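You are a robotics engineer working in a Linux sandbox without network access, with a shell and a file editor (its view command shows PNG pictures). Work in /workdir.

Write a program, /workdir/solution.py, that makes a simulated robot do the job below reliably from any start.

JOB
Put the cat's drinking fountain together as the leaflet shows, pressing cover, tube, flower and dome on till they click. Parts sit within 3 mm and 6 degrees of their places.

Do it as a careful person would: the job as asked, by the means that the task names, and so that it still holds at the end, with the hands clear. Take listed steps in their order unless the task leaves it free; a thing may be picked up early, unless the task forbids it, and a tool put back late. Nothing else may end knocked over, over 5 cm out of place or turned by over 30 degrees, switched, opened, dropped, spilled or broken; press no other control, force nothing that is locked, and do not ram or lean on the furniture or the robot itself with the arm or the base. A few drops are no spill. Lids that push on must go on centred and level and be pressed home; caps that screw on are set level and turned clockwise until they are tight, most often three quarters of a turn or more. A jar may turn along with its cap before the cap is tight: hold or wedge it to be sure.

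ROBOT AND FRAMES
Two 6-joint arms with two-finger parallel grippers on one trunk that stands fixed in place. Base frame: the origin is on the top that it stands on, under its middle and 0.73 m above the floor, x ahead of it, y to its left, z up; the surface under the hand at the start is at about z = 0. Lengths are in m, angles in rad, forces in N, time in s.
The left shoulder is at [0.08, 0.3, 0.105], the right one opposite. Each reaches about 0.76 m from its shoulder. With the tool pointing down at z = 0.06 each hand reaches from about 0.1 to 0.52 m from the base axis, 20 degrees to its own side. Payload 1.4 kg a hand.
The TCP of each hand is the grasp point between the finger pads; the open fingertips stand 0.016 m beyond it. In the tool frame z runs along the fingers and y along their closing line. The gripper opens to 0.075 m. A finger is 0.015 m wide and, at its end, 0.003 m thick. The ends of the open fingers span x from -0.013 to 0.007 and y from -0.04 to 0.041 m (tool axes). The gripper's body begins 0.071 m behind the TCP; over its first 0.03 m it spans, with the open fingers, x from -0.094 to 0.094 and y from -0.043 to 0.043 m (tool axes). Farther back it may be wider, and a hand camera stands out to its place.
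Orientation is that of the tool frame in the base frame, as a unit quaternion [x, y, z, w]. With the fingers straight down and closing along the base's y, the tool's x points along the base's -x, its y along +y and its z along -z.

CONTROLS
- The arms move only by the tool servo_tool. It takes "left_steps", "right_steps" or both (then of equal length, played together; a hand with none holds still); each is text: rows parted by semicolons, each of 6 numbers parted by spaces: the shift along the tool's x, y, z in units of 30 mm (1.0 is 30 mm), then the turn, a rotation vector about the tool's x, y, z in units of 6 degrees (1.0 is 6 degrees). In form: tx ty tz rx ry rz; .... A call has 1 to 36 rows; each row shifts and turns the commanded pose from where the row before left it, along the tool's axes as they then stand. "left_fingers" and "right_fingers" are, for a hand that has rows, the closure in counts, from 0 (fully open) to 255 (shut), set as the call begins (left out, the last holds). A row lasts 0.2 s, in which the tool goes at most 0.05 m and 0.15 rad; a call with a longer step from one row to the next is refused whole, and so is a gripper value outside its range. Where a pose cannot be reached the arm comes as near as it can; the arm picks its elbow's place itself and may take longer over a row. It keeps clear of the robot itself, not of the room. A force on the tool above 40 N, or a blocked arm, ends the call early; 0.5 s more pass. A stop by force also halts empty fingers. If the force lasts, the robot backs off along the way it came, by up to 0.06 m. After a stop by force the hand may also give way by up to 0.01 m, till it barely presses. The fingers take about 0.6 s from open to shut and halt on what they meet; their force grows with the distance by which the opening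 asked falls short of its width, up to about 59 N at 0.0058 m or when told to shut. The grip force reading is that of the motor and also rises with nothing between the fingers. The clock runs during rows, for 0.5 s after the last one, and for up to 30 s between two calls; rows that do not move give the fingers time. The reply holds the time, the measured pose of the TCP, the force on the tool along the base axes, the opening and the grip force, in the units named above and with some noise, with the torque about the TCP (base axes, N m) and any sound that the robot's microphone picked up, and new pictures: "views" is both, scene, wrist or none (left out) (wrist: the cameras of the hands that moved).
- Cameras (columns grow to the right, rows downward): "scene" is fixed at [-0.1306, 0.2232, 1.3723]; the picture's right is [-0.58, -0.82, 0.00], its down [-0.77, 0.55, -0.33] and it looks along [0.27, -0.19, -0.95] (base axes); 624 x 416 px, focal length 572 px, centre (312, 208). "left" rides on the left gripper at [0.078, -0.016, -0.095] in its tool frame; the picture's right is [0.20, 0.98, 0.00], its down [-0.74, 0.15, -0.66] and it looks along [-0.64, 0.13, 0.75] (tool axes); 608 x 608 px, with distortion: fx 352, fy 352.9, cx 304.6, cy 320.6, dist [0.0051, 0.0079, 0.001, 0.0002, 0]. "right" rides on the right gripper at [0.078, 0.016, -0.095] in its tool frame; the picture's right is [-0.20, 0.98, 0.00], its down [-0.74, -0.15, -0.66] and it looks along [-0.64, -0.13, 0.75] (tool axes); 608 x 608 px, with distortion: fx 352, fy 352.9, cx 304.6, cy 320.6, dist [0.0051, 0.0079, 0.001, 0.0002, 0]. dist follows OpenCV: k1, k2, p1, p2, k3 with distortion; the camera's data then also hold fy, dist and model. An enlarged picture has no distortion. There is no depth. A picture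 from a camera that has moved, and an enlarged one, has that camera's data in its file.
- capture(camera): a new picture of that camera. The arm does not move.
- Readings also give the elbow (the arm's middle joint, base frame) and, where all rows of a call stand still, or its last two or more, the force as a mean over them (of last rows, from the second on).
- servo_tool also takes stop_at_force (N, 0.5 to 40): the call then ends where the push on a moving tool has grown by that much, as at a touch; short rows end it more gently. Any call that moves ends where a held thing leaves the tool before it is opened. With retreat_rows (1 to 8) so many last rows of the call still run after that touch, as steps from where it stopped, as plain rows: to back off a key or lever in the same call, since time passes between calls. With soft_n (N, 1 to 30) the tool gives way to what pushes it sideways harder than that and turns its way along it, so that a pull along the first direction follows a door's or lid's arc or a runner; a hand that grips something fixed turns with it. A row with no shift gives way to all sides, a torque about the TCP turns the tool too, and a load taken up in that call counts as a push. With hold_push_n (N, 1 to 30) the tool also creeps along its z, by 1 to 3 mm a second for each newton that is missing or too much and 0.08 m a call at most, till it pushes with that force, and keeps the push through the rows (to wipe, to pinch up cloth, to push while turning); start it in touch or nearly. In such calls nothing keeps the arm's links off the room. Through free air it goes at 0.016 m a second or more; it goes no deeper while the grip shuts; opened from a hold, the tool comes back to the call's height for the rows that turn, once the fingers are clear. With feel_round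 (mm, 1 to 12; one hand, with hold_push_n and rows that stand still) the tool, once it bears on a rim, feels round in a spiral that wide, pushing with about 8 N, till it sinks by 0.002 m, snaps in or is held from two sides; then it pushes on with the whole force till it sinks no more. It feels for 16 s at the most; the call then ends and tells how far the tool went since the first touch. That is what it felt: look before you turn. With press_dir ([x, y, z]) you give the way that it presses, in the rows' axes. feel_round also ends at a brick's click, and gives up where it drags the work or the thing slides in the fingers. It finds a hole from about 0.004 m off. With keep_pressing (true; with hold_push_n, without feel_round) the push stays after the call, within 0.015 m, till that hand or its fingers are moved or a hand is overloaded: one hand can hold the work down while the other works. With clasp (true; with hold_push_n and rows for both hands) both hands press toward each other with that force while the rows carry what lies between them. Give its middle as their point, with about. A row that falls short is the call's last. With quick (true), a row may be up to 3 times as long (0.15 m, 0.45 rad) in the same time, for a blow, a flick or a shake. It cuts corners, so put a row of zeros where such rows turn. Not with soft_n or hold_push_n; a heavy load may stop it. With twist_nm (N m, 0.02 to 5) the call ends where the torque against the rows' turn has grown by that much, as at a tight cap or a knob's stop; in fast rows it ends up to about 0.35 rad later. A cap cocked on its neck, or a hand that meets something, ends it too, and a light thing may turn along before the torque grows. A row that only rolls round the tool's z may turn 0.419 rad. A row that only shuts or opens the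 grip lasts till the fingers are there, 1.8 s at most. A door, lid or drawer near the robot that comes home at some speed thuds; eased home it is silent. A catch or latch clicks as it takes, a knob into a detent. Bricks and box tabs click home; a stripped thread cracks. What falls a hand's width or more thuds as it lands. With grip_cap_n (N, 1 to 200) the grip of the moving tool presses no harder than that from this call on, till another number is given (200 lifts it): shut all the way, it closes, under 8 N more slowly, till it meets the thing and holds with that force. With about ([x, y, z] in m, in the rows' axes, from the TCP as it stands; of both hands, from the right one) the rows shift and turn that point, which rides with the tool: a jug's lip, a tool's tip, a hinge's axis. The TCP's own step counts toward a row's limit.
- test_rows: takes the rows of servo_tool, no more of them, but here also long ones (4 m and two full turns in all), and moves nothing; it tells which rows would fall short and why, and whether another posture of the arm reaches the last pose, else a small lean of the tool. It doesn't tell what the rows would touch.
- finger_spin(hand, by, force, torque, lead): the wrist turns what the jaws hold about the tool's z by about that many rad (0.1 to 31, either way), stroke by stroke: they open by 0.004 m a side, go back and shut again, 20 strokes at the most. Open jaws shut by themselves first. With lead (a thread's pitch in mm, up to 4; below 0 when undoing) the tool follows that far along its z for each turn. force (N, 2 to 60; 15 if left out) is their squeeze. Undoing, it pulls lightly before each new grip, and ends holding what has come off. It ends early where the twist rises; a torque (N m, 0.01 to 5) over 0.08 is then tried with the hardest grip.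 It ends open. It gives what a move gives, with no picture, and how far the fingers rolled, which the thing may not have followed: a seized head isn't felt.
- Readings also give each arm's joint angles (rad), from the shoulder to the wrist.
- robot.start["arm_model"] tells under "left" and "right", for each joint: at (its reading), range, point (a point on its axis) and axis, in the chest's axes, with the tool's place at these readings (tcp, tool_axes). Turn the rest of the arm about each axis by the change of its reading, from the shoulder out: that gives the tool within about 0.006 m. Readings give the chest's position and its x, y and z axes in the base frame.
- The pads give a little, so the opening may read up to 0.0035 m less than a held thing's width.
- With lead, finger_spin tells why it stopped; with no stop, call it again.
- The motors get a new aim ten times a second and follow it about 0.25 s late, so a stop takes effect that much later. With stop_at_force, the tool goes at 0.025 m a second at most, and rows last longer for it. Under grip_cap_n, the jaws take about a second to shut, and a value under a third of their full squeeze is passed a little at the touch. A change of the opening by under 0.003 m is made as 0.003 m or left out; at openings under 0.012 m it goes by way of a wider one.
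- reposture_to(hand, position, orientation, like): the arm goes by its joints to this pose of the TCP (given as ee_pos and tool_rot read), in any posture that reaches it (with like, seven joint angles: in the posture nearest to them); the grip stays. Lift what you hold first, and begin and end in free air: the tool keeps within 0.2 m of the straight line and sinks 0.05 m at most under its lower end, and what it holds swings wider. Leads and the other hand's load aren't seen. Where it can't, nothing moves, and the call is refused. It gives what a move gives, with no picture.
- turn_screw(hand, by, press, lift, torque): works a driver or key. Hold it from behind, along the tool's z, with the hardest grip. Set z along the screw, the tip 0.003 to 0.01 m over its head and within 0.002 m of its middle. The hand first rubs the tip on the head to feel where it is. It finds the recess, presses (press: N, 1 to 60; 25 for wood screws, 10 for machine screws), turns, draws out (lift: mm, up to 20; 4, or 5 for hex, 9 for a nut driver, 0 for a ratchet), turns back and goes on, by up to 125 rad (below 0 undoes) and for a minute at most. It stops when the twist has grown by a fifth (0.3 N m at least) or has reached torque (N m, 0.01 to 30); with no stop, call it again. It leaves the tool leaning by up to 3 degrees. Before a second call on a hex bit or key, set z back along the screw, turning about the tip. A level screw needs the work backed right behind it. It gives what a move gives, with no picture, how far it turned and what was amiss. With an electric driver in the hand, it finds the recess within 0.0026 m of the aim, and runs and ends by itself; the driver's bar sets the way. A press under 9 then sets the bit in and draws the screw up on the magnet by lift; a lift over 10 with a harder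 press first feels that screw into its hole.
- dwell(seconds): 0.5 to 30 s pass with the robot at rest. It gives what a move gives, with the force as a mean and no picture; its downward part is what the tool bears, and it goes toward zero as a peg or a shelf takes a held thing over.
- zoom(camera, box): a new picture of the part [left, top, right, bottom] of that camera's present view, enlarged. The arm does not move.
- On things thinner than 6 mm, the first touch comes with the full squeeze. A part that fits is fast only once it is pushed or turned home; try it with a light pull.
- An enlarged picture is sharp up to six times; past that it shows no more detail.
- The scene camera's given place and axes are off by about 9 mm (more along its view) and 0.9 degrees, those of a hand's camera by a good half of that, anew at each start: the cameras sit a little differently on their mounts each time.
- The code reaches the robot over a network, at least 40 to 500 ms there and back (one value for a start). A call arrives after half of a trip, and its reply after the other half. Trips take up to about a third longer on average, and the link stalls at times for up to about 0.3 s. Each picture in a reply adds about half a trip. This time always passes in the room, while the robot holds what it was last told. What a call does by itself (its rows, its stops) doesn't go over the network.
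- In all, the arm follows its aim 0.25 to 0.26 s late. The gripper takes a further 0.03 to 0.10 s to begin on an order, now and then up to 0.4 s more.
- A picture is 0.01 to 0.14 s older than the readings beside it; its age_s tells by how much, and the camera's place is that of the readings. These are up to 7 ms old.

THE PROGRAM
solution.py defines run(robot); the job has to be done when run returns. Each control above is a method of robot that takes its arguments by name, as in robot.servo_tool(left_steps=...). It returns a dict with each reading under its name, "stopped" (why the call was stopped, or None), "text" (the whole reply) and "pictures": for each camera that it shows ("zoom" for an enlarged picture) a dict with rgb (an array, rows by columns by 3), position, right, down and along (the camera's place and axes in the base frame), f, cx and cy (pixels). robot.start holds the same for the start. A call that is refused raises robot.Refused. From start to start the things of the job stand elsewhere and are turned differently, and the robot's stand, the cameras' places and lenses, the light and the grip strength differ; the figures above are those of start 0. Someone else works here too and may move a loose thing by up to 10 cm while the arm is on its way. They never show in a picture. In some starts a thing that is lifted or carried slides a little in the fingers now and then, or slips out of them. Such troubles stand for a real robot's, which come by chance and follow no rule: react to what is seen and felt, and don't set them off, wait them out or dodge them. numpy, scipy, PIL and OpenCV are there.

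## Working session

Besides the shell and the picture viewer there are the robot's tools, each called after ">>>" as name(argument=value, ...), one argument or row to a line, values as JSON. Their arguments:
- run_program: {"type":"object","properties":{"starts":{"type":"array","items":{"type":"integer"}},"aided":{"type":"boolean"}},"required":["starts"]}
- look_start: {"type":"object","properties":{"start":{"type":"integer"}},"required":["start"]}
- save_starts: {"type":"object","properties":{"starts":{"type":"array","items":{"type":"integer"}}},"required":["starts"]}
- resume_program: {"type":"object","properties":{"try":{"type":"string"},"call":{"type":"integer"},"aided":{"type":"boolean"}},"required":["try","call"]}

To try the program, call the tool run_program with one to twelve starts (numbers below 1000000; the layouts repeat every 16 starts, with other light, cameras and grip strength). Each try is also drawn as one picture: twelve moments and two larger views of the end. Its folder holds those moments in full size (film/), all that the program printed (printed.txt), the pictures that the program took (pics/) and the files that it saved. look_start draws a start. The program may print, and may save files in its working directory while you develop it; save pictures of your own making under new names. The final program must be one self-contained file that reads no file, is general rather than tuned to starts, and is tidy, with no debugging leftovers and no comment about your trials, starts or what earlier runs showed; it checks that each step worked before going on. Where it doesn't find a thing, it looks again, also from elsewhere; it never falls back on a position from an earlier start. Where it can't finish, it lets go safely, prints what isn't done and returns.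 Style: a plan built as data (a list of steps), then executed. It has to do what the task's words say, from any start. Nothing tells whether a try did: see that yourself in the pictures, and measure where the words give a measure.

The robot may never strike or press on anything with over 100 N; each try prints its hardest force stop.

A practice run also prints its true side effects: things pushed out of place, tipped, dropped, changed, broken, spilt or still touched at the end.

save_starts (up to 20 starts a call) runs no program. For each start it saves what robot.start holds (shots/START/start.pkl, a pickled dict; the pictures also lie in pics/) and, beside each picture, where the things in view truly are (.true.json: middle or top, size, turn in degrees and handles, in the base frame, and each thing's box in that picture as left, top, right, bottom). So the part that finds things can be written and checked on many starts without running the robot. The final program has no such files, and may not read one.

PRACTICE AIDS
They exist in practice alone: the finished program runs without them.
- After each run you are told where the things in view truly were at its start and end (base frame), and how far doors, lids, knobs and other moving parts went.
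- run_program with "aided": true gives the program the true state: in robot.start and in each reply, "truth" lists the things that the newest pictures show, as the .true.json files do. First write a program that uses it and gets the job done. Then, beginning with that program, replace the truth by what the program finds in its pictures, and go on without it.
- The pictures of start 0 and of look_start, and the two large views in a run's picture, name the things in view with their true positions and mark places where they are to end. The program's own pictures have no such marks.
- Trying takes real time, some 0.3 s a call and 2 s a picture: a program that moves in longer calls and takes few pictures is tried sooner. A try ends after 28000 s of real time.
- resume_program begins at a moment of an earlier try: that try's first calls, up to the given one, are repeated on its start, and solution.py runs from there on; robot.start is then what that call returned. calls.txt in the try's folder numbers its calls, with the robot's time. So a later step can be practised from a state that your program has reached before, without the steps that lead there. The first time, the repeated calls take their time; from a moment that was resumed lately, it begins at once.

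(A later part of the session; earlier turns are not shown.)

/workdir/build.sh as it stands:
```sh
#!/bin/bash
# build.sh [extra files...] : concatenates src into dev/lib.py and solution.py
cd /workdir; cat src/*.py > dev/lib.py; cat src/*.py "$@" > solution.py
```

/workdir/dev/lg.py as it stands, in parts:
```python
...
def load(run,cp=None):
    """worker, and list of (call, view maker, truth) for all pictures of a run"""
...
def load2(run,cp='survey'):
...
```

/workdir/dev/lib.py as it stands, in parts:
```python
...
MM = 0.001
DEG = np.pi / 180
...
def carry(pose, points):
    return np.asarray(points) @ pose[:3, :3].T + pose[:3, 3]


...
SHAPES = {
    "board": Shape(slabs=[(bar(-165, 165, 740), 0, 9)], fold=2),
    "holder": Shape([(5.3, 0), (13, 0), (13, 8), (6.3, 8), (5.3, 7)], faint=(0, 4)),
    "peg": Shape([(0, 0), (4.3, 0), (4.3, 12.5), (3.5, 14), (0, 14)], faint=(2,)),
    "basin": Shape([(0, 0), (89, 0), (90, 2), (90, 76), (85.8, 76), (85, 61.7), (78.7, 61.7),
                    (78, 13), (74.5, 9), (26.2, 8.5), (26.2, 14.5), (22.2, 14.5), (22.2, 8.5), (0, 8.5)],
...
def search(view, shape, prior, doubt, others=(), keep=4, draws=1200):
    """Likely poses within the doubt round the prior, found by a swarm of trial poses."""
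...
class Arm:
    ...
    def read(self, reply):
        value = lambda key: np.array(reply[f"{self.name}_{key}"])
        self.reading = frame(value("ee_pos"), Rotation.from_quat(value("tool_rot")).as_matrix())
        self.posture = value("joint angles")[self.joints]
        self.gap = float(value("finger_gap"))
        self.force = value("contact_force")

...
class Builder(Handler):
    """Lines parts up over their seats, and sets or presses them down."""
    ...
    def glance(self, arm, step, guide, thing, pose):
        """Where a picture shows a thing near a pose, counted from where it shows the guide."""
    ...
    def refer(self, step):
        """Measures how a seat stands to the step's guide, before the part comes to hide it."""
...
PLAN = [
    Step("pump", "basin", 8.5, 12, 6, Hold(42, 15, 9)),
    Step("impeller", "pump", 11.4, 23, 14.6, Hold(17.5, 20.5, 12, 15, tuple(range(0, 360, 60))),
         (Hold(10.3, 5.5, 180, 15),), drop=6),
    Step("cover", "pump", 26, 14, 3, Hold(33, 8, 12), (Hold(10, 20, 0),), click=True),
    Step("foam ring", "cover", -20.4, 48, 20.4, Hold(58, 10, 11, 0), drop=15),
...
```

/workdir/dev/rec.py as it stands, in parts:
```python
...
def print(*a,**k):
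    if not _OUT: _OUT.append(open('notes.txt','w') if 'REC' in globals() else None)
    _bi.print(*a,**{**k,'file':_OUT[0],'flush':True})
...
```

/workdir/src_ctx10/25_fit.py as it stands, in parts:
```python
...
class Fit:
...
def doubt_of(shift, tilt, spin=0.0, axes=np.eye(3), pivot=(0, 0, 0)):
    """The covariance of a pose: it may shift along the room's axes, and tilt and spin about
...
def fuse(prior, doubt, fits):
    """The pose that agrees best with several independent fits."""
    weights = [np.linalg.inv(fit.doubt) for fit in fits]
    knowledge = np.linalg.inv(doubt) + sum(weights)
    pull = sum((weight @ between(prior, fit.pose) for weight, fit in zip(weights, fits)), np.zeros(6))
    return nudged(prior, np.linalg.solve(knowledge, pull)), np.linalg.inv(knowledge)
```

```bash
cd /workdir/dev; python ent.py '041_start133' flower | cut -c1-175; python ent.py '04[1]_start1*' flower | grep entered | grep -v "^133" | cut -c1-150; grep "compare" ../runs/041_start133/notes.txt | awk '{n=substr($1,2)+0} n>733 && n<830' | cut -c1-130 | head -24
```

```text
133 flower 775 entered [ 0.9 -0.8  8.1 -0.  -0.1  0.1] [-0.7, 1.0, 3.2] | true [3. 0. 8.] tilt 0 seat tilt 0
133 flower 786 entered [-0.1 -0.   8.1 -0.2 -0.1  0. ] [-2.2, 1.5, 1.3] | true [2. 1. 8.] tilt 0 seat tilt 0
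133 flower 799 entered [ 0.1 -0.2  7.6  0.  -0.1  0.2] [-2.1, 0.1, 2.9] | true [1. 0. 8.] tilt 0 seat tilt 0
133 flower 809 entered [ 1.7  0.2  8.1 -0.1 -0.2  0. ] [-3.1, 3.1, 0.7] | true [3. 1. 8.] tilt 0 seat tilt 0
133 flower 833 entered [-0.6 -0.1  7.  -0.1  0.   0.1] [-3.2, 1.8, 0.5] | true [1. 0. 7.] tilt 0 seat tilt 0
133 flower 848 entered [ 1.  -2.1  7.9 -0.1 -0.2 -0.1] [-0.9, 0.9, 2.1] | true [ 3. -1.  8.] tilt 0 seat tilt 0
133 flower 862 entered [ 0.3  0.7  7.6 -0.1  0.1 -0. ] [-0.3, 0.3, 3.7] | true [2. 1. 8.] tilt 0 seat tilt 1
133 flower 869 entered [ 0.2 -1.6  8.  -0.1 -0.1  0. ] [-1.7, 0.6, 2.0] | true [ 1. -1.  8.] tilt 0 seat tilt 0
    flower: the flower does not go onto its seat
133 flower 903 entered [ 0.5 -0.4  7.5  0.  -0.  -0.1] [-1.3, 0.8, 2.7] | true [2. 0. 8.] tilt 0 seat tilt 0
133 flower 910 entered [ 0.9  0.2  7.9 -0.2 -0.   0.1] [-4.1, 1.8, 1.6] | true [2. 0. 8.] tilt 0 seat tilt 0
133 flower 922 entered [ 0.4  0.1  7.6 -0.2  0.   0. ] [-3.5, 1.0, 1.1] | true [2. 1. 8.] tilt 0 seat tilt 0
133 flower 933 entered [ 3.2 -0.1  7.8 -0.1 -0.1 -0.1] [-4.3, 3.9, 1.5] | true [3. 0. 8.] tilt 0 seat tilt 0
133 flower 943 entered [-0.5  0.1  6.4 -0.2  0.   0. ] [-3.4, 2.1, -0.4] | true [0. 0. 7.] tilt 0 seat tilt 0
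133 flower 955 entered [ 0.9 -1.7  7.3 -0.1 -0.1 -0. ] [-1.8, 2.4, 1.7] | true [1. 0. 8.] tilt 0 seat tilt 0
133 flower 962 entered [ 0.5 -0.1  7.7 -0.2 -0.2  0. ] [0.4, -2.0, 5.4] | true [1. 2. 8.] tilt 0 seat tilt 0
133 flower 975 entered [-1.2 -0.8  2.7  0.4  0.3 -0. ] [-0.7, 2.5, -0.3] | true [0. 0. 3.] tilt 1 seat tilt 0
133 flower 990 set [-0.3 -0.6 -0.3 -0.   0.1 -0.1] [-4.0, 3.2, 1.0] | true [0. 0. 0.] tilt 0 seat tilt 0
129 flower 883 entered [ 1.6 -0.1  1.4  0.4  0.6  0. ] [-3.5, 3.2, -0.7] | true [0. 0. 2.] tilt 1 seat tilt 0
130 flower 732 entered [ 0.9 -0.4  1.9 -0.3  0.2 -0.1] [-5.0, -4.5, -2.8] | true [-1.  0.  2.] tilt 0 seat tilt 180
130 flower 775 entered [ 0.8 -0.5  2.1 -0.5  0.7 -0.1] [-3.6, -2.7, -2.7] | true [1. 0. 3.] tilt 1 seat tilt 180
130 flower 819 entered [-0.4  0.5  1.6 -0.5  0.5 -0.2] [-5.2, -5.5, -4.7] | true [0. 0. 2.] tilt 1 seat tilt 180
130 flower 896 entered [-0.6  0.5  3.  -0.2  0.3 -0.1] [2.8, 2.3, 2.0] | true [0. 0. 3.] tilt 0 seat tilt 180
130 flower 938 entered [ 0.9  0.6  3.3 -0.3  0.2 -0.1] [-1.3, -0.8, 0.1] | true [0. 0. 4.] tilt 0 seat tilt 180
132 flower 977 entered [ 0.5  0.1  6.2  0.1 -0.  -0.1] [-4.5, -4.1, -0.8] | true [0. 0. 7.] tilt 0 seat tilt 0
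132 flower 986 entered [ 0.9  0.4  1.9 -0.6  0.5 -0.1] [-3.5, -2.7, -1.3] | true [1. 0. 2.] tilt 1 seat tilt 0
134 flower 758 entered [0.5 0.7 5.6 0.1 0.3 0.1] [-2.9, 2.3, -0.2] | true [ 0. -1.  7.] tilt 0 seat tilt 0
134 flower 765 entered [-0.   0.1  5.5  0.1  0.1 -0.1] [-2.9, 2.1, -0.6] | true [ 0. -1.  6.] tilt 0 seat tilt 0
135 flower 850 entered [ 0.5 -1.1  4.9 -0.6 -0.5  0. ] [-2.2, 0.2, 0.5] | true [ 0. -1.  6.] tilt 1 seat tilt 180
135 flower 906 entered [-0.5 -1.3  2.7  0.3  0.5  0. ] [-3.0, 2.5, -0.5] | true [0. 0. 3.] tilt 1 seat tilt 180
135 flower 954 entered [ 1.2 -0.3  6.6 -0.1 -0.1 -0.1] [-5.8, 4.1, -0.9] | true [1. 0. 8.] tilt 0 seat tilt 180
135 flower 961 entered [ 1.7 -0.4  7.1 -0.3 -0.2 -0. ] [-3.3, 3.3, -0.3] | true [1. 1. 8.] tilt 0 seat tilt 180
135 flower 981 entered [ 0.4 -0.7  2.3  0.5  0.5  0.1] [-1.1, 1.1, 0.7] | true [0. 0. 3.] tilt 1 seat tilt 180
135 flower 1066 entered [-0.  -0.5  4.1  0.4  0.4 -0. ] [-1.4, 1.9, -1.3] | true [ 0. -1.  5.] tilt 1 seat tilt 180
136 flower 1253 entered [ 1.2  0.8  1.2 -0.5  0.4 -0. ] [-4.3, -3.7, -1.8] | true [0. 1. 2.] tilt 1 seat tilt 0
139 flower 839 entered [-0.6 -0.5  6.5  0.3  0.1 -0.2] [-5.2, 3.6, -0.9] | true [1. 0. 7.] tilt 0 seat tilt 0
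139 flower 847 entered [-0.5 -0.7  1.6  0.6  0.8  0. ] [-4.0, 4.2, -2.7] | true [0. 0. 2.] tilt 1 seat tilt 0
141 flower 874 entered [ 0.5  0.1  6.  -0.2  0.1  0.1] [-2.1, 1.6, -0.9] | true [0. 0. 7.] tilt 1 seat tilt 180
141 flower 885 entered [ 1.3 -1.   2.9  0.5  0.5 -0.1] [-0.9, 2.4, 0.7] | true [0. 0. 3.] tilt 1 seat tilt 180
141 flower 930 entered [ 0.8 -0.6  5.2  0.1  0.1 -0.1] [-2.9, 2.9, -1.9] | true [0. 0. 6.] tilt 0 seat tilt 180
141 flower 942 entered [ 0.5 -0.8 -0.1  0.4  0.4 -0. ] [-4.9, 4.3, -3.8] | true [1. 0. 0.] tilt 0 seat tilt 180
141 flower 997 entered [ 0.4 -0.1  5.3  0.1  0.  -0.1] [-1.4, 1.1, 1.6] | true [0. 0. 6.] tilt 0 seat tilt 180
141 flower 1009 entered [ 0.1 -0.8  2.7  0.3  0.3  0.2] [-5.4, 5.0, -3.9] | true [0. 0. 3.] tilt 0 seat tilt 180
141 flower 1083 entered [ 0.9  0.4  5.2 -0.  -0.   0.1] [-3.2, 3.6, -2.4] | true [0. 1. 6.] tilt 0 seat tilt 180
141 flower 1090 entered [-0.3 -0.5  5.5  0.1 -0.3  0. ] [-1.8, 1.3, 0.5] | true [0. 0. 6.] tilt 1 seat tilt 180
141 flower 1112 entered [0.9 0.2 0.2 0.8 0.8 0. ] [0.9, -1.5, 0.7] | true [0. 0. 1.] tilt 2 seat tilt 180
142 flower 806 entered [ 0.4 -0.7  1.3  0.3  0.4  0.1] [-4.9, 4.5, -3.0] | true [0. 0. 2.] tilt 0 seat tilt 0
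143 flower 881 entered [ 0.5 -0.5  3.6  0.3  0.6  0.1] [-1.6, 1.7, -1.7] | true [0. 0. 4.] tilt 1 seat tilt 0
#734 t1481 compare r pic 164 0.63/115 0.87/118 [ 1.2  0.2 -0.1] [ 3.   2.1 -1.1  1.7 -1.3  0. ]
#735 t1481 compare l pic 165 0.65/104 0.79/140 [-0.3  3.7 -1.8] [ 0.6  0.7 -1.7  1.1  3.1 -0. ]
#762 t1549 compare r pic 170 0.67/203 0.77/149 [ 1.3 -0.5 -1. ] [-0.1 -0.5 -0.1  0.7  0.2  0. ]
#763 t1549 compare l pic 171 0.68/248 0.88/84 [ 0.1  0.3 -0.4] [ 0.  -0.  -0.3 -0.2 -0.1 -0.2]
#773 t1576 compare r pic 172 0.66/199 0.80/145 [ 1.  -0.6 -0.8] [-0.3 -0.6  0.5  0.6  0.2  0.1]
#774 t1576 compare l pic 173 0.68/243 0.90/80 [-0.1  0.1 -0.3] [-0.   0.   0.  -0.1 -0.2  0.1]
#776 t1580 compare r pic 174 0.67/202 0.84/138 [ 1.1 -0.4 -0.9] [-0.1 -0.3  0.4  0.6  0.1  0. ]
#777 t1580 compare l pic 175 0.67/247 0.88/77 [ 0.3  0.4 -0.2] [ 0.   0.1  0.1 -0.1 -0.2  0. ]
#784 t1598 compare r pic 176 0.68/201 0.85/139 [ 0.9 -0.3 -0.9] [-0.3 -0.1  0.2  0.7  0.2  0.1]
#785 t1598 compare l pic 177 0.68/248 0.87/76 [ 0.2  0.5 -0.6] [-0.1  0.4 -0.1 -0.1 -0.2 -0. ]
#787 t1602 compare r pic 178 0.67/200 0.83/137 [ 0.9  0.  -1.2] [-0.1 -0.   0.3  0.7  0.1  0. ]
#788 t1602 compare l pic 179 0.70/242 0.83/77 [-0.2  0.6 -0.1] [-0.   0.4 -0.1 -0.  -0.1 -0.1]
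#793 t1613 compare r pic 180 0.67/191 0.83/138 [ 0.6 -0.5 -1. ] [ 0.3  0.7  0.1  0.2 -0.2 -0.2]
#794 t1613 compare l pic 181 0.67/248 0.87/83 [ 0.8  0.9 -0.5] [ 0.8  0.7 -0.1 -0.  -0.3  0. ]
#797 t1621 compare r pic 182 0.66/200 0.85/138 [ 0.5 -0.5 -1. ] [-0.6  0.2  0.3  0.3 -0.2 -0.2]
#798 t1621 compare l pic 183 0.69/249 0.84/76 [ 0.5  0.9 -0.5] [-0.   0.3  0.  -0.  -0.3  0. ]
#800 t1625 compare r pic 184 0.66/193 0.87/139 [ 0.5 -0.5 -1. ] [-0.7  0.1  0.2  0.2 -0.1 -0.4]
#801 t1625 compare l pic 185 0.69/242 0.83/76 [-0.4  0.1 -0.2] [-0.3  0.  -0.  -0.  -0.2  0. ]
#807 t1640 compare r pic 186 0.67/199 0.84/141 [ 0.9 -0.7 -1.1] [-0.1  0.2  0.1  0.1 -0.3 -0.2]
#808 t1640 compare l pic 187 0.70/249 0.86/76 [ 0.2  0.6 -0.4] [ 0.4  0.2 -0.2 -0.2 -0.4  0. ]
#810 t1644 compare r pic 188 0.65/196 0.87/142 [ 0.8 -0.7 -1.2] [-0.6  0.   0.3 -0.  -0.2 -0.3]
#811 t1644 compare l pic 189 0.67/248 0.86/77 [ 0.   0.5 -0.1] [-0.   0.1 -0.1 -0.2 -0.3  0. ]
#822 t1673 compare r pic 190 0.65/201 0.83/141 [ 0.7 -0.6 -1.4] [ 0.2  0.1 -0.4  0.  -0.3 -0.2]
#823 t1673 compare l pic 191 0.68/241 0.85/76 [ 0.2  0.2 -0.5] [ 0.6  0.1 -0.7 -0.3 -0.4 -0. ]
```

```bash
cd /workdir/dev; cat > t73.py <<'E'
import glob,re,numpy as np,sys
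np.set_printoptions(precision=1,suppress=True,linewidth=170)
arr=lambda s:np.array(s.split(),float)
for d in sorted(glob.glob('/workdir/runs/0[34][189]_start*')):
  try: L=open(d+'/notes.txt').read().split('\n')
  except: continue
  for prev,part,mouth in (('second filter','plate',27),('plate','flower',4)):
    i=next((k for k,l in enumerate(L) if 'STEP '+prev in l),None)
    if i is None: continue
    ref=None; n=0; out=None; cmp=[]
    for k in range(i+1,len(L)):
        l=L[k]
        if ' STEP ' in l or l.startswith(part+':') and ref is not None and part=='plate': break
        m=re.search(r'compare (\w) .*\] \[(.*)\]$',l)
        if m and ref is None: a=arr(m[2]); cmp.append((m[1],np.round([a[0]+a[4],a[1]-a[3],a[2]],1).tolist()))
        m=re.search(r'refer (\d) \[(.*)\]',l)
        if m and ref is None: a=arr(m[2]); ref=np.array([a[0]+a[4],a[1]-a[3],a[2]])
        if ' entered ' in l:
            n+=1; m=next((re.search(r'to home \[(.*)\]',x) for x in L[k:k+6] if 'to home' in x),None)
            if m and arr(m[1])[2]<mouth: out=arr(m[1])[:2]; break
    if out is not None and ref is not None and part==sys.argv[1]: print(d[-12:],part,'tries',n,'refer',ref,'in',out,'sum',ref[:2]+out,cmp)
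E
python t73.py flower; python t73.py plate | cut -c1-150
```

```text
039_start112 flower tries 1 refer [0.  0.7 0.5] in [ 0.1 -0.7] sum [0.1 0. ] [('r', [0.6, 0.5, -0.4]), ('l', [0.4, -0.1, -0.0])]
039_start115 flower tries 3 refer [ 0.6  0.1 -1.5] in [ 0.7 -0.6] sum [ 1.3 -0.5] [('r', [1.7, 2.0, -2.4]), ('l', [0.1, -0.5, -1.0])]
039_start119 flower tries 1 refer [-0.5 -0.2  0.6] in [-0.2 -0.6] sum [-0.7 -0.8] [('r', [-0.4, -0.7, 0.2]), ('l', [0.0, -1.5, -0.3])]
039_start121 flower tries 7 refer [ 1.   0.5 -0.5] in [ 0.5 -1.8] sum [ 1.5 -1.3] [('r', [0.5, 0.3, 0.7]), ('l', [0.6, -1.7, -1.8])]
039_start125 flower tries 1 refer [0.1 0.  0. ] in [0.5 0.4] sum [0.6 0.4] [('r', [0.6, 0.1, -1.0]), ('l', [0.2, -1.9, -0.4])]
041_start129 flower tries 1 refer [-0.7  1.   1.3] in [ 1.  -0.1] sum [0.3 0.9] [('r', [0.2, 2.5, -0.9]), ('l', [2.7, 0.9, -1.7])]
041_start130 flower tries 1 refer [0.3 0.4 2. ] in [0.7 0.2] sum [1.  0.6] [('r', [2.7, 1.0, -1.2]), ('l', [6.0, -2.3, -1.9])]
041_start132 flower tries 2 refer [0.1 0.2 0.4] in [0.7 0.4] sum [0.8 0.6] [('r', [2.5, 1.4, -2.7]), ('l', [0.8, -0.4, -0.1])]
041_start133 flower tries 16 refer [ 2.3  0.1 -1.2] in [-1.3 -1. ] sum [ 1.  -0.9] [('r', [1.7, 0.4, -1.1]), ('l', [3.7, -0.4, -1.7])]
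041_start135 flower tries 2 refer [0.4 0.8 0.9] in [ 0.  -0.9] sum [ 0.4 -0.1] [('r', [1.9, 1.4, -1.3]), ('l', [0.7, -1.7, -0.7])]
041_start136 flower tries 1 refer [-0.1  0.8  1. ] in [1.  0.7] sum [0.9 1.5] [('r', [1.7, 1.3, -1.1]), ('l', [1.1, 0.3, -0.2])]
041_start139 flower tries 2 refer [ 1.3  0.6 -0.3] in [-0.5 -0.4] sum [0.8 0.2] [('r', [2.3, 1.8, -2.2]), ('l', [5.9, 0.1, -3.0])]
041_start141 flower tries 2 refer [-0.4  0.4  1.1] in [ 1.  -0.6] sum [ 0.6 -0.2] [('r', [1.0, 0.8, -0.5]), ('l', [2.3, -0.6, -0.7])]
041_start142 flower tries 1 refer [0.6 0.7 0.1] in [ 0.2 -0.8] sum [ 0.8 -0.1] [('r', [2.3, 1.6, -2.1]), ('l', [1.6, -0.2, -0.4])]
041_start143 flower tries 1 refer [0.2 0.  1.4] in [ 0.5 -0.5] sum [ 0.7 -0.5] [('r', [1.4, 0.6, -1.3]), ('l', [0.5, -4.2, -1.0])]
039_start112 plate tries 1 refer [-1.1  0.4 -0.1] in [-0.9 -0.2] sum [-2.   0.2] [('r', [-2.0, -0.2, 0.3]), ('l', [-1.5, 3.4, 1.8])]
039_start115 plate tries 1 refer [-0.6 -0.1 -0.6] in [ 0.  -0.4] sum [-0.6 -0.5] [('l', [-2.1, -1.0, 0.6]), ('l', [0.0, 2.1, 1.3])]
039_start119 plate tries 1 refer [-0.2 -0.7 -0.1] in [0.  0.7] sum [-0.2 -0. ] [('l', [-1.5, -1.2, 0.8]), ('l', [0.6, 0.4, 1.4])]
039_start121 plate tries 1 refer [-0.4 -0.4  0.3] in [0.1 1.6] sum [-0.3  1.2] [('r', [-1.3, -0.7, 2.2]), ('r', [0.6, -3.2, 2.6])]
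039_start124 plate tries 1 refer [-0.4 -0.1 -0.6] in [0.4 0.3] sum [0.  0.2] [('r', [0.0, -4.8, 3.1]), ('l', [-0.3, 1.5, 0.8])]
039_start125 plate tries 1 refer [-0.1 -0.1 -0.3] in [0.1 0.4] sum [0.  0.3] [('l', [1.7, 2.2, 1.2]), ('r', [-1.2, -3.3, 3.3])]
041_start129 plate tries 1 refer [-0.2  0.4 -0.2] in [-1.5 -0.2] sum [-1.7  0.2] [('l', [0.6, 1.0, -0.6]), ('r', [-0.8, -2.3, 1.3])]
041_start130 plate tries 1 refer [ 0.7  0.7 -0.1] in [-0.3  1.7] sum [0.4 2.4] [('l', [1.2, 0.9, -0.8]), ('r', [0.4, -0.1, 0.4])]
041_start132 plate tries 2 refer [-1.   0.9  1.4] in [-0.2 -0.6] sum [-1.2  0.3] [('l', [-0.7, 0.1, -2.7]), ('l', [0.2, 0.8, -0.3])]
041_start133 plate tries 1 refer [-0.2  0.4 -0.1] in [-0.   1.1] sum [-0.2  1.5] [('r', [0.5, -1.2, 0.8]), ('l', [-0.4, 2.3, 0.9])]
041_start134 plate tries 2 refer [0.8 1.  0.1] in [0.3 0.4] sum [1.1 1.4] [('r', [1.7, 0.4, -0.5]), ('l', [1.6, 4.6, 1.8])]
041_start135 plate tries 3 refer [ 0.   0.5 -0.3] in [-1.2 -0.5] sum [-1.2 -0. ] [('l', [0.5, 0.8, -0.5]), ('r', [-0.8, -2.2, 1.7])]
041_start136 plate tries 1 refer [-0.5  0.4 -0.5] in [0.3 0.7] sum [-0.2  1.1] [('l', [0.4, 1.1, -0.8]), ('r', [-0.1, -2.9, 0.9])]
041_start139 plate tries 1 refer [-0.8 -2.1  0.1] in [-0.6  0.7] sum [-1.4 -1.4] [('l', [0.0, -1.0, 0.1]), ('r', [-1.2, -0.9, -1.9])]
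041_start141 plate tries 1 refer [-0.6  0.3 -0.2] in [-0.5  0.7] sum [-1.1  1. ] [('l', [0.5, 2.2, 0.9]), ('r', [-0.2, -2.0, 1.2]), ('l', [-0.8, 0.9, 
041_start143 plate tries 1 refer [-0.9  0.3  0.8] in [-0.2  1.1] sum [-1.1  1.4] [('r', [0.4, -0.3, -0.6]), ('l', [-0.6, 1.9, 1.3])]
```

```bash
cd /workdir; ./build.sh dev/rec.py dev/x7.py; cd dev; cat > t74.py <<'E'
from lg import *
import pickle
def SHOT(*a): pass
import geo
Builder.glance.__globals__['SHOT']=SHOT
arr=lambda s:np.array(s.split(),float)
D={}
for d in sorted(glob.glob('/workdir/runs/0[34][19]_start*')):
  L=open(d+'/notes.txt').read().split('\n')
  for prev,part,mouth in (('second filter','plate',27),('plate','flower',4)):
    i=next((k for k,l in enumerate(L) if 'STEP '+prev in l),None)
    if i is None: continue
    ref=None; out=None; ns=[]
    for k in range(i+1,len(L)):
        l=L[k]
        if ' STEP ' in l or l.startswith(part+':') and ref is not None and part=='plate': break
        if ' compare ' in l and ref is None: ns.append(int(l.split()[0][1:]))
        m=re.search(r'refer (\d) \[(.*)\]',l)
        if m and ref is None: a=arr(m[2]); ref=np.array([a[0]+a[4],a[1]-a[3],a[2]])
        if ' entered ' in l:
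            m=next((re.search(r'to home \[(.*)\]',x) for x in L[k:k+6] if 'to home' in x),None)
            if m and arr(m[1])[2]<mouth: out=arr(m[1])[:2]; break
    if out is None or ref is None: continue
    w,V,R=load2(d.split('/')[-1],prev.replace(' ','_')); step=[s for s in PLAN if s.part==part][0]; seat=w.room[step.seat]; fits=[]
    for n in ns:
        v=V[n][0](); v.arm.look=lambda p,v=v:v
        f=w.glance(v.arm,step,w.room[step.guide],seat,seat.pose)
        if f: fits.append((f.pose,f.doubt))
    D[d[-3:],part]=(seat.pose,w.room[step.guide].pose,fits,ref,out)
pickle.dump(D,open('/tmp/refer.pkl','wb'))
E
time python t74.py; cat > t75.py <<'E'
from lg import *
D=pickle.load(open('/tmp/refer.pkl','rb')); top=Z*SHAPES['tube'].height
for part in 'flower','plate':
  for name,doubt in [('old',doubt_of([1.5*MM,1.5*MM,3*MM],.7*DEG))]+[((a,b),doubt_of([a*MM,a*MM,b*MM],.4*DEG,pivot=top)) for a in(.01,.3,.5,.8,1.2) for b in (.3,1,3)]:
    E=[]
    for (r,p),(pose,g,fits,ref,out) in D.items():
        if p!=part: continue
        new,_=fuse(pose,doubt,[Fit(P,1,1,d) for P,d in fits]); s=(carry(new,top)-carry(pose,top))[:2]/MM
        E.append(ref[:2]+out-s)
    E=np.array(E); print(part,name,'mean',E.mean(0),'std',E.std(0),'rms %.2f max %.2f'%(np.sqrt((E**2).sum(1).mean()),np.linalg.norm(E,axis=1).max()))
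E
python t75.py; grep -n "def doubt_of" -A12 ../src/25_fit.py;  grep -n "def fuse" -A12 ../src/25_fit.py
```

```text
10:def doubt_of(shift, tilt, spin=0.0, axes=np.eye(3), pivot=(0, 0, 0)):
11-    """The covariance of a pose: it may shift along the room's axes, and tilt and spin about
12-    its own, round a point of its own."""
13-    spreads = np.r_[np.broadcast_to(shift, 3), np.broadcast_to(tilt, 2), spin] + 2e-5
14-    effect = np.eye(6)
15-    effect[:3, 3:], effect[3:, 3:] = np.cross(axes @ pivot, axes.T).T, axes
16-    return effect @ np.diag(spreads ** 2) @ effect.T
17-
18-
19-def doubt_along(axes, shifts, turns, lever=(0, 0, 0)):
20-    """The covariance of a pose that may shift along the given axes, and turn about them round
21-    a point at the end of the lever."""
22-    effect = np.kron(np.eye(2), axes)
110:def fuse(prior, doubt, fits):
111-    """The pose that agrees best with several independent fits."""
112-    weights = [np.linalg.inv(fit.doubt) for fit in fits]
113-    knowledge = np.linalg.inv(doubt) + sum(weights)
114-    pull = sum((weight @ between(prior, fit.pose) for weight, fit in zip(weights, fits)), np.zeros(6))
115-    return nudged(prior, np.linalg.solve(knowledge, pull)), np.linalg.inv(knowledge)Traceback (most recent call last):
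  File "/workdir/dev/t74.py", line 9, in <module>
    L=open(d+'/notes.txt').read().split('\n')
      ~~~~^^^^^^^^^^^^^^^^
FileNotFoundError: [Errno 2] No such file or directory: '/workdir/runs/031_start1/notes.txt'

real	0m0.701s
user	0m0.763s
sys	0m0.098s
Traceback (most recent call last):
  File "/workdir/dev/t75.py", line 2, in <module>
    D=pickle.load(open('/tmp/refer.pkl','rb')); top=Z*SHAPES['tube'].height
                  ~~~~^^^^^^^^^^^^^^^^^^^^^^^
FileNotFoundError: [Errno 2] No such file or directory: '/tmp/refer.pkl'
```

```bash
cd /workdir/dev; sed -i "s#glob.glob('/workdir/runs/0\[34\]\[19\]_start\*')#glob.glob('/workdir/runs/039_start*')+glob.glob('/workdir/runs/041_start*')#" t74.py; time python t74.py; python t75.py
```

```text
flower old mean [ 0.3 -0.4] std [0.6 0.6] rms 1.00 max 1.93
flower (0.01, 0.3) mean [ 0.7 -0. ] std [0.5 0.7] rms 1.10 max 1.98
flower (0.01, 1) mean [ 0.7 -0. ] std [0.5 0.7] rms 1.10 max 1.98
flower (0.01, 3) mean [ 0.7 -0. ] std [0.5 0.7] rms 1.10 max 1.98
flower (0.3, 0.3) mean [ 0.5 -0.2] std [0.4 0.7] rms 0.93 max 1.95
flower (0.3, 1) mean [ 0.5 -0.2] std [0.4 0.7] rms 0.96 max 1.95
flower (0.3, 3) mean [ 0.6 -0.2] std [0.4 0.7] rms 0.97 max 1.95
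flower (0.5, 0.3) mean [ 0.4 -0.3] std [0.4 0.7] rms 0.92 max 2.06
flower (0.5, 1) mean [ 0.5 -0.3] std [0.4 0.7] rms 0.95 max 2.06
flower (0.5, 3) mean [ 0.5 -0.3] std [0.4 0.7] rms 0.96 max 2.06
flower (0.8, 0.3) mean [ 0.3 -0.4] std [0.4 0.7] rms 0.93 max 2.16
flower (0.8, 1) mean [ 0.4 -0.4] std [0.4 0.7] rms 0.97 max 2.16
flower (0.8, 3) mean [ 0.4 -0.4] std [0.4 0.7] rms 0.98 max 2.16
flower (1.2, 0.3) mean [ 0.3 -0.4] std [0.4 0.7] rms 0.94 max 2.22
flower (1.2, 1) mean [ 0.4 -0.4] std [0.4 0.7] rms 0.99 max 2.22
flower (1.2, 3) mean [ 0.4 -0.4] std [0.5 0.7] rms 1.01 max 2.22
plate old mean [-0.3  0.3] std [0.5 0.7] rms 1.00 max 1.71
plate (0.01, 0.3) mean [-0.6  0.6] std [0.8 0.9] rms 1.46 max 2.43
plate (0.01, 1) mean [-0.6  0.6] std [0.8 0.9] rms 1.46 max 2.43
plate (0.01, 3) mean [-0.6  0.6] std [0.8 0.9] rms 1.46 max 2.43
plate (0.3, 0.3) mean [-0.4  0.5] std [0.6 0.8] rms 1.20 max 2.02
plate (0.3, 1) mean [-0.4  0.5] std [0.7 0.8] rms 1.20 max 2.05
plate (0.3, 3) mean [-0.4  0.5] std [0.7 0.8] rms 1.20 max 2.06
plate (0.5, 0.3) mean [-0.4  0.4] std [0.6 0.7] rms 1.11 max 1.85
plate (0.5, 1) mean [-0.4  0.4] std [0.6 0.7] rms 1.11 max 1.87
plate (0.5, 3) mean [-0.4  0.4] std [0.6 0.7] rms 1.11 max 1.87
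plate (0.8, 0.3) mean [-0.3  0.4] std [0.6 0.7] rms 1.07 max 1.74
plate (0.8, 1) mean [-0.3  0.4] std [0.6 0.7] rms 1.06 max 1.75
plate (0.8, 3) mean [-0.3  0.4] std [0.6 0.7] rms 1.06 max 1.75
plate (1.2, 0.3) mean [-0.3  0.4] std [0.6 0.7] rms 1.05 max 1.70
plate (1.2, 1) mean [-0.3  0.4] std [0.6 0.7] rms 1.04 max 1.69
plate (1.2, 3) mean [-0.3  0.4] std [0.6 0.7] rms 1.03 max 1.69
real	0m19.199s
user	0m18.261s
sys	0m1.051s
```

```bash
cd /workdir; for r in 132 135 136; do grep -B4 -A2 "ended early\|did not close" runs/041_start$r/notes.txt | cut -c1-250; echo ==; done
```

```text
#361 t567 test left 12 left hand would fall short: row 11 (row 11: the arm would meet the other arm; short by 0.021 m and 0.0 rad; another posture of the arm reaches the last pose)
#367 t579 take tube sup 0.83 n214 err[ 2.4 -1.5  0.1] tilt 89.6/90 pic 100 [-0.3  1.3 -0.6  0.1  1.  -0.9]
#373 t589 reached [-2.3  1.6 -3.8  0.7  0.6  0. ]
#373 t589 gap 0.0318
tube: the fingers did not close on the tube
#381 t601 inspect cover sup 0.72 n347 err[0.3 0.5 1.7] tilt 0.0/0 pic 101
#381 t601 fountain [-1.2  2.7  0. ]
--
#507 t812 gauge l pic 133 0.65/182 0.77/116 1.3618 elev 35.7066 [ 3.3 -2.5  2.4 -0.4  0.3 -0.1]
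#508 t812 test right 7 right hand would fall short: row 3, 4, 5, 6, 7 (row 3: the arm would meet the robot's body; short by 0.008 m and 0.105 rad; another posture of the arm reaches the last pose)
#511 t817 test right 7 right hand would fall short: row 3, 4, 5, 6, 7 (row 3: the arm would meet the robot's body; short by 0.008 m and 0.105 rad; another posture of the arm reaches the last pose)
#513 t820 cut ["right hand out of reach, approached as far as the arm can: row 10 (row 10: the arm would meet the robot's body; short by 0.008 m and 0.105 rad)"]
tube: the right arm's move ended early (None)
#520 t834 inspect cover sup 0.79 n329 err[-0.1  2.1  1.3] tilt 0.3/0 pic 134
#520 t834 fountain [-1.6  4.3  0. ]
--
#741 t1222 compare r pic 178 0.80/90 0.78/413 [ 0.3  2.1 -0.9] [-0.   2.4  0.3  1.  -0.3  1.2]
#741 t1222 measure [ 0.7 -0.4  0.  -0.1 -0.   0.3] to home [ 0.6  0.3 25.8  1.5 -1.3  0.4]
#741 t1222 miss [-0.3  0.5  1.   0.2  0.1 -0.3]
#742 t1225 cut ['right hand out of reach, approached as far as the arm can: row 6 (row 6: the arm would meet the other arm; short by 0.005 m and 0.017 rad)']
first filter: the right arm's push ended early (None)
#744 t1226 grip filter sup 0.79 n90 err[0.6 0.4 0.4] tilt 0.2/0 pic 179 [ 0.8  0.  -1.3  1.  -0.   0.3]
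#748 t1234 test left 22 left hand would fall short: row 22 (row 22: the arm would meet the other arm; short by 0.004 m and 0.052 rad; another posture of the arm reaches the last pose)
==
   truth [([0.375, -0.014, 0.072], 0)]
CHECKPOINT dish call 559
#565 t1000 inspect filter sup 0.63 n154 err[-0.9 -1.1  1.4] tilt 0.5/0 pic 103
#568 t1006 cut ["right hand out of reach, approached as far as the arm can: row 11 (row 11: the arm would meet the robot's body; short by 0.006 m and 0.105 rad)"]
first filter: the right arm's move ended early (None)
#577 t1028 inspect dish sup 0.76 n448 err[-1.3  0.4  0. ] tilt 0.1/0 pic 104
#577 t1028 fountain [-0.6  0.9  0. ]
--
#867 t1521 push 38 False [ -3.3   2.3 -12.3   1.7   1.6  -0.2] [-3.0, 2.2, 30.2]
#868 t1523 still [-0.8, 1.3, 3.1]
#869 t1528   !! stopped in row 21 (left hand): the arm was blocked; the commanded pose is now the measured one None
#869 t1528 cut []
flower: the left arm's push ended early (stopped in row 21 (left hand): the arm was blocked; the commanded pose is now the measured one)
#873 t1532 grip flower sup 0.69 n262 err[-0.8  0.8  1.6] tilt 0.7/1 pic 175 [-0.4 -0.1 -0.4  0.5 -1.  -0. ]
#880 t1547 inspect plate sup 0.83 n153 err[-1.1  1.5  0.9] tilt 0.2/0 pic 176
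--
#920 t1614 push 33 False [ -2.4   0.9 -11.3   1.4   1.5  -0.1] [-3.9, 4.0, 24.3]
#921 t1615 still [-3.2, 3.1, 25.2]
#922 t1617   !! stopped in row 4 (left hand): the arm was blocked; the commanded pose is now the measured one None
#922 t1617 cut []
flower: the left arm's push ended early (stopped in row 4 (left hand): the arm was blocked; the commanded pose is now the measured one)
#927 t1622 grip flower sup 0.72 n266 err[-2.2 -0.2  1.4] tilt 0.5/1 pic 188 [-0.2  0.4  0.1  0.1 -0.9 -0.1]
#933 t1631 inspect plate sup 0.85 n139 err[-2.4  0.8  0.7] tilt 0.1/0 pic 189
--
#995 t1726 push 38 False [ -2.3   1.5 -12.3   1.4   1.4  -0.2] [-3.5, 2.4, 29.2]
#996 t1728 still [-1.4, 1.0, 2.6]
#997 t1733   !! stopped in row 21 (left hand): the arm was blocked; the commanded pose is now the measured one None
#997 t1733 cut []
flower: the left arm's push ended early (stopped in row 21 (left hand): the arm was blocked; the commanded pose is now the measured one)
#1002 t1738 grip flower sup 0.70 n268 err[-1.8 -0.2  1.2] tilt 0.7/1 pic 213 [-0.1 -0.2 -0.3  0.2 -0.6 -0.3]
#1005 t1745 grip flower sup 0.73 n275 err[ 0.5 -0.3  1.2] tilt 0.8/1 pic 214 [-1.4  0.3  0.2 -0.4 -2.8 -0.7]
--
#1082 t1886 push 38 False [ -3.3   1.9 -12.7   1.5   1.5  -0.2] [-0.7, 0.8, 31.9]
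#1083 t1887 still [-0.3, 0.4, 32.7]
#1084 t1888   !! stopped in row 4 (left hand): the arm was blocked; the commanded pose is now the measured one None
#1084 t1888 cut []
flower: the left arm's push ended early (stopped in row 4 (left hand): the arm was blocked; the commanded pose is now the measured one)
#1088 t1892 grip flower sup 0.70 n249 err[-1.1  0.4  1.7] tilt 0.1/1 pic 228 [ 0.2 -0.3 -0.3 -0.2 -0.   0.1]
#1095 t1909 inspect plate sup 0.82 n151 err[-1.5  0.9  0.9] tilt 0.2/0 pic 229
==
   truth [([0.375, -0.015, 0.032], 0)]
CHECKPOINT pump call 134
#140 t254 inspect impeller sup 0.70 n344 err[-1.3 -0.1  2. ] tilt 0.3/0 pic 16
#143 t263 cut ["left hand out of reach, approached as far as the arm can: row 20 (row 20: the arm would meet the robot's body; short by 0.006 m and 0.122 rad)"]
impeller: the left arm's move ended early (None)
#149 t278 inspect pump sup 0.63 n380 err[ 0.2 -0.2  0.6] tilt 0.3/0 pic 17
#149 t278 fountain [ 0.9 -1.1  0. ]
==
```

```bash
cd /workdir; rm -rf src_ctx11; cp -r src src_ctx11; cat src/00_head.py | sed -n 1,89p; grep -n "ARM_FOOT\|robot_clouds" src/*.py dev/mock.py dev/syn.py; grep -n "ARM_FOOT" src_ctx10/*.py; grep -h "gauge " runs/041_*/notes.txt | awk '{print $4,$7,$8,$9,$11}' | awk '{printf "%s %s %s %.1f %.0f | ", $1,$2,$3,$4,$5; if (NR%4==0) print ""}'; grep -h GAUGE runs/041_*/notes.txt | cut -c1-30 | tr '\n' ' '
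```

```text
"""Puts the cat's drinking fountain together, part by part, as its leaflet shows.

The parts are found and measured in the hand cameras' pictures by fitting edge models
to them. Each part is picked up, measured again in the fingers, lined up over its seat,
set or pressed down and then checked. Lengths are in metres unless marked as mm.
"""
import re
from contextlib import suppress
from dataclasses import dataclass
from functools import cached_property, lru_cache, partial
from itertools import cycle, islice

import cv2
import numpy as np
from scipy.ndimage import median_filter
from scipy.optimize import least_squares
from scipy.sparse.csgraph import dijkstra
from scipy.spatial import ConvexHull, cKDTree
from scipy.spatial.transform import Rotation

MM = 0.001
DEG = np.pi / 180
X, Y, Z = np.eye(3)


# ---------------------------------------------------------------- poses

def turn(vector):
    return cv2.Rodrigues(np.asarray(vector, float))[0]


def turn_vector(rotation):
    return Rotation.from_matrix(rotation).as_rotvec()


def frame(position=(0, 0, 0), rotation=np.eye(3)):
    pose = np.eye(4)
    pose[:3, :3], pose[:3, 3] = rotation, position
    return pose


def inverse(pose):
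    return frame(-pose[:3, :3].T @ pose[:3, 3], pose[:3, :3].T)


def carry(pose, points):
    return np.asarray(points) @ pose[:3, :3].T + pose[:3, 3]


def unit(vector):
    return vector / (np.linalg.norm(vector, axis=-1, keepdims=True) + 1e-12)


def angle(a, b):
    return np.arctan2(np.linalg.norm(np.cross(a, b)), np.dot(a, b))


def swing(a, b):
    """The shortest rotation that takes direction a to direction b."""
    return turn(unit(np.cross(a, b)) * angle(a, b))


def nudged(pose, step):
    """The pose shifted by step[:3] and turned in place by step[3:], in the outer axes."""
    return frame(pose[:3, 3] + step[:3], turn(step[3:]) @ pose[:3, :3])


def shifted(pose, shift):
    return frame(pose[:3, 3] + shift, pose[:3, :3])


def levelled(pose, height=None):
    """The pose stood upright, and put at a height if one is given."""
    position = [*pose[:2, 3], pose[2, 3] if height is None else height]
    return frame(position, swing(pose[:3, 2], Z) @ pose[:3, :3])


def between(a, b):
    """The step that nudges pose a to pose b."""
    return np.r_[b[:3, 3] - a[:3, 3], turn_vector(b[:3, :3] @ a[:3, :3].T)]


def blend(a, b, share):
    return nudged(a, between(a, b) * share)


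def polar(radius, angles):
    return np.stack([radius * np.cos(angles), radius * np.sin(angles)], -1)

src/45_room.py:33:ARM_FOOT = [box((20, 104), (190, 395), (0, 12)), post(22, (60, 300, 0), (60, 300, 120))]
src/45_room.py:37:def robot_clouds():
src/45_room.py:38:    trunk, foot = (np.vstack([block.skin(5 * MM) for block in blocks]) for blocks in (TRUNK, ARM_FOOT))
src/45_room.py:64:        return robot_clouds() + [carry(pose, shape.skin) for shape, pose in self.solids(*without)]
src_ctx10/45_room.py:33:ARM_FOOT = [box((20, 104), (190, 395), (0, 12)), box((15, 100), (260, 340), (0, 120))]
src_ctx10/45_room.py:38:    trunk, foot = (np.vstack([block.skin(5 * MM) for block in blocks]) for blocks in (TRUNK, ARM_FOOT))
l 0.63/212 0.88/106 1.1 39 | r 0.64/252 0.91/111 1.6 38 | l 0.58/254 0.69/71 0.7 38 | r 0.60/180 0.90/95 2.0 43 | 
l 0.56/220 0.59/137 0.2 27 | r 0.63/188 0.93/100 0.7 41 | l 0.58/130 0.80/119 0.2 32 | r 0.66/136 0.90/69 0.3 51 | 
l 0.65/182 0.77/116 1.4 36 | l 0.61/159 0.70/105 1.7 38 | r 0.58/103 0.93/89 1.7 38 | l 0.64/263 0.87/72 0.9 38 | 
r 0.61/260 0.91/97 1.8 43 | l 0.67/190 0.83/109 1.5 39 | r 0.60/197 0.93/108 2.1 39 | l 0.60/142 0.87/87 1.7 38 | 
r 0.66/284 0.92/84 2.2 47 | l 0.64/183 0.80/103 1.4 40 | r 0.67/228 0.93/126 2.0 32 | l 0.52/257 0.60/67 0.2 37 | 
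r 0.66/252 0.93/99 2.2 42 | l 0.60/198 0.75/137 0.1 28 | r 0.71/222 0.91/80 0.6 44 | l 0.69/259 0.72/96 -0.2 41 | 
r 0.64/239 0.86/110 0.7 38 | l 0.60/214 0.74/149 2.7 25 | r 0.63/149 0.94/122 2.0 36 | l 0.65/206 0.90/110 1.5 38 | 
r 0.65/138 0.90/67 1.5 53 | l 0.66/172 0.72/94 1.3 43 | r 0.58/193 0.94/138 1.9 28 | l 0.63/215 0.81/105 1.6 40 | 
r 0.69/157 0.91/95 1.5 41 | l 0.60/148 0.82/115 0.3 35 | r 0.65/206 0.93/128 0.6 32 | l 0.61/175 0.79/114 0.3 35 | 
r 0.70/292 0.91/79 0.5 47 | l 0.61/202 0.77/104 1.6 39 | r 0.65/252 0.92/105 1.7 39 | l 0.63/264 0.65/78 1.0 39 | 
r 0.60/261 0.90/93 1.8 44 | l 0.67/167 0.84/101 1.5 42 | r 0.66/253 0.93/115 2.0 36 | l 0.68/178 0.87/114 1.7 37 | 
r 0.69/154 0.91/94 1.6 41 | GAUGE 1.33 up True [0.222, -0. GAUGE 0.27 up False [0.222, -0 GAUGE 1.69 up True [0.222, -0. GAUGE 1.87 up True [0.222, -0. GAUGE 1.74 up True [0.222, -0. GAUGE 0.35 up False [0.222, -0 GAUGE 1.72 up True [0.222, -0. GAUGE 1.57 up True [0.222, -0. GAUGE 0.44 up False [0.222, -0 GAUGE 1.65 up True [0.222, -0. GAUGE 1.63 up True [0.222, -0. 
```

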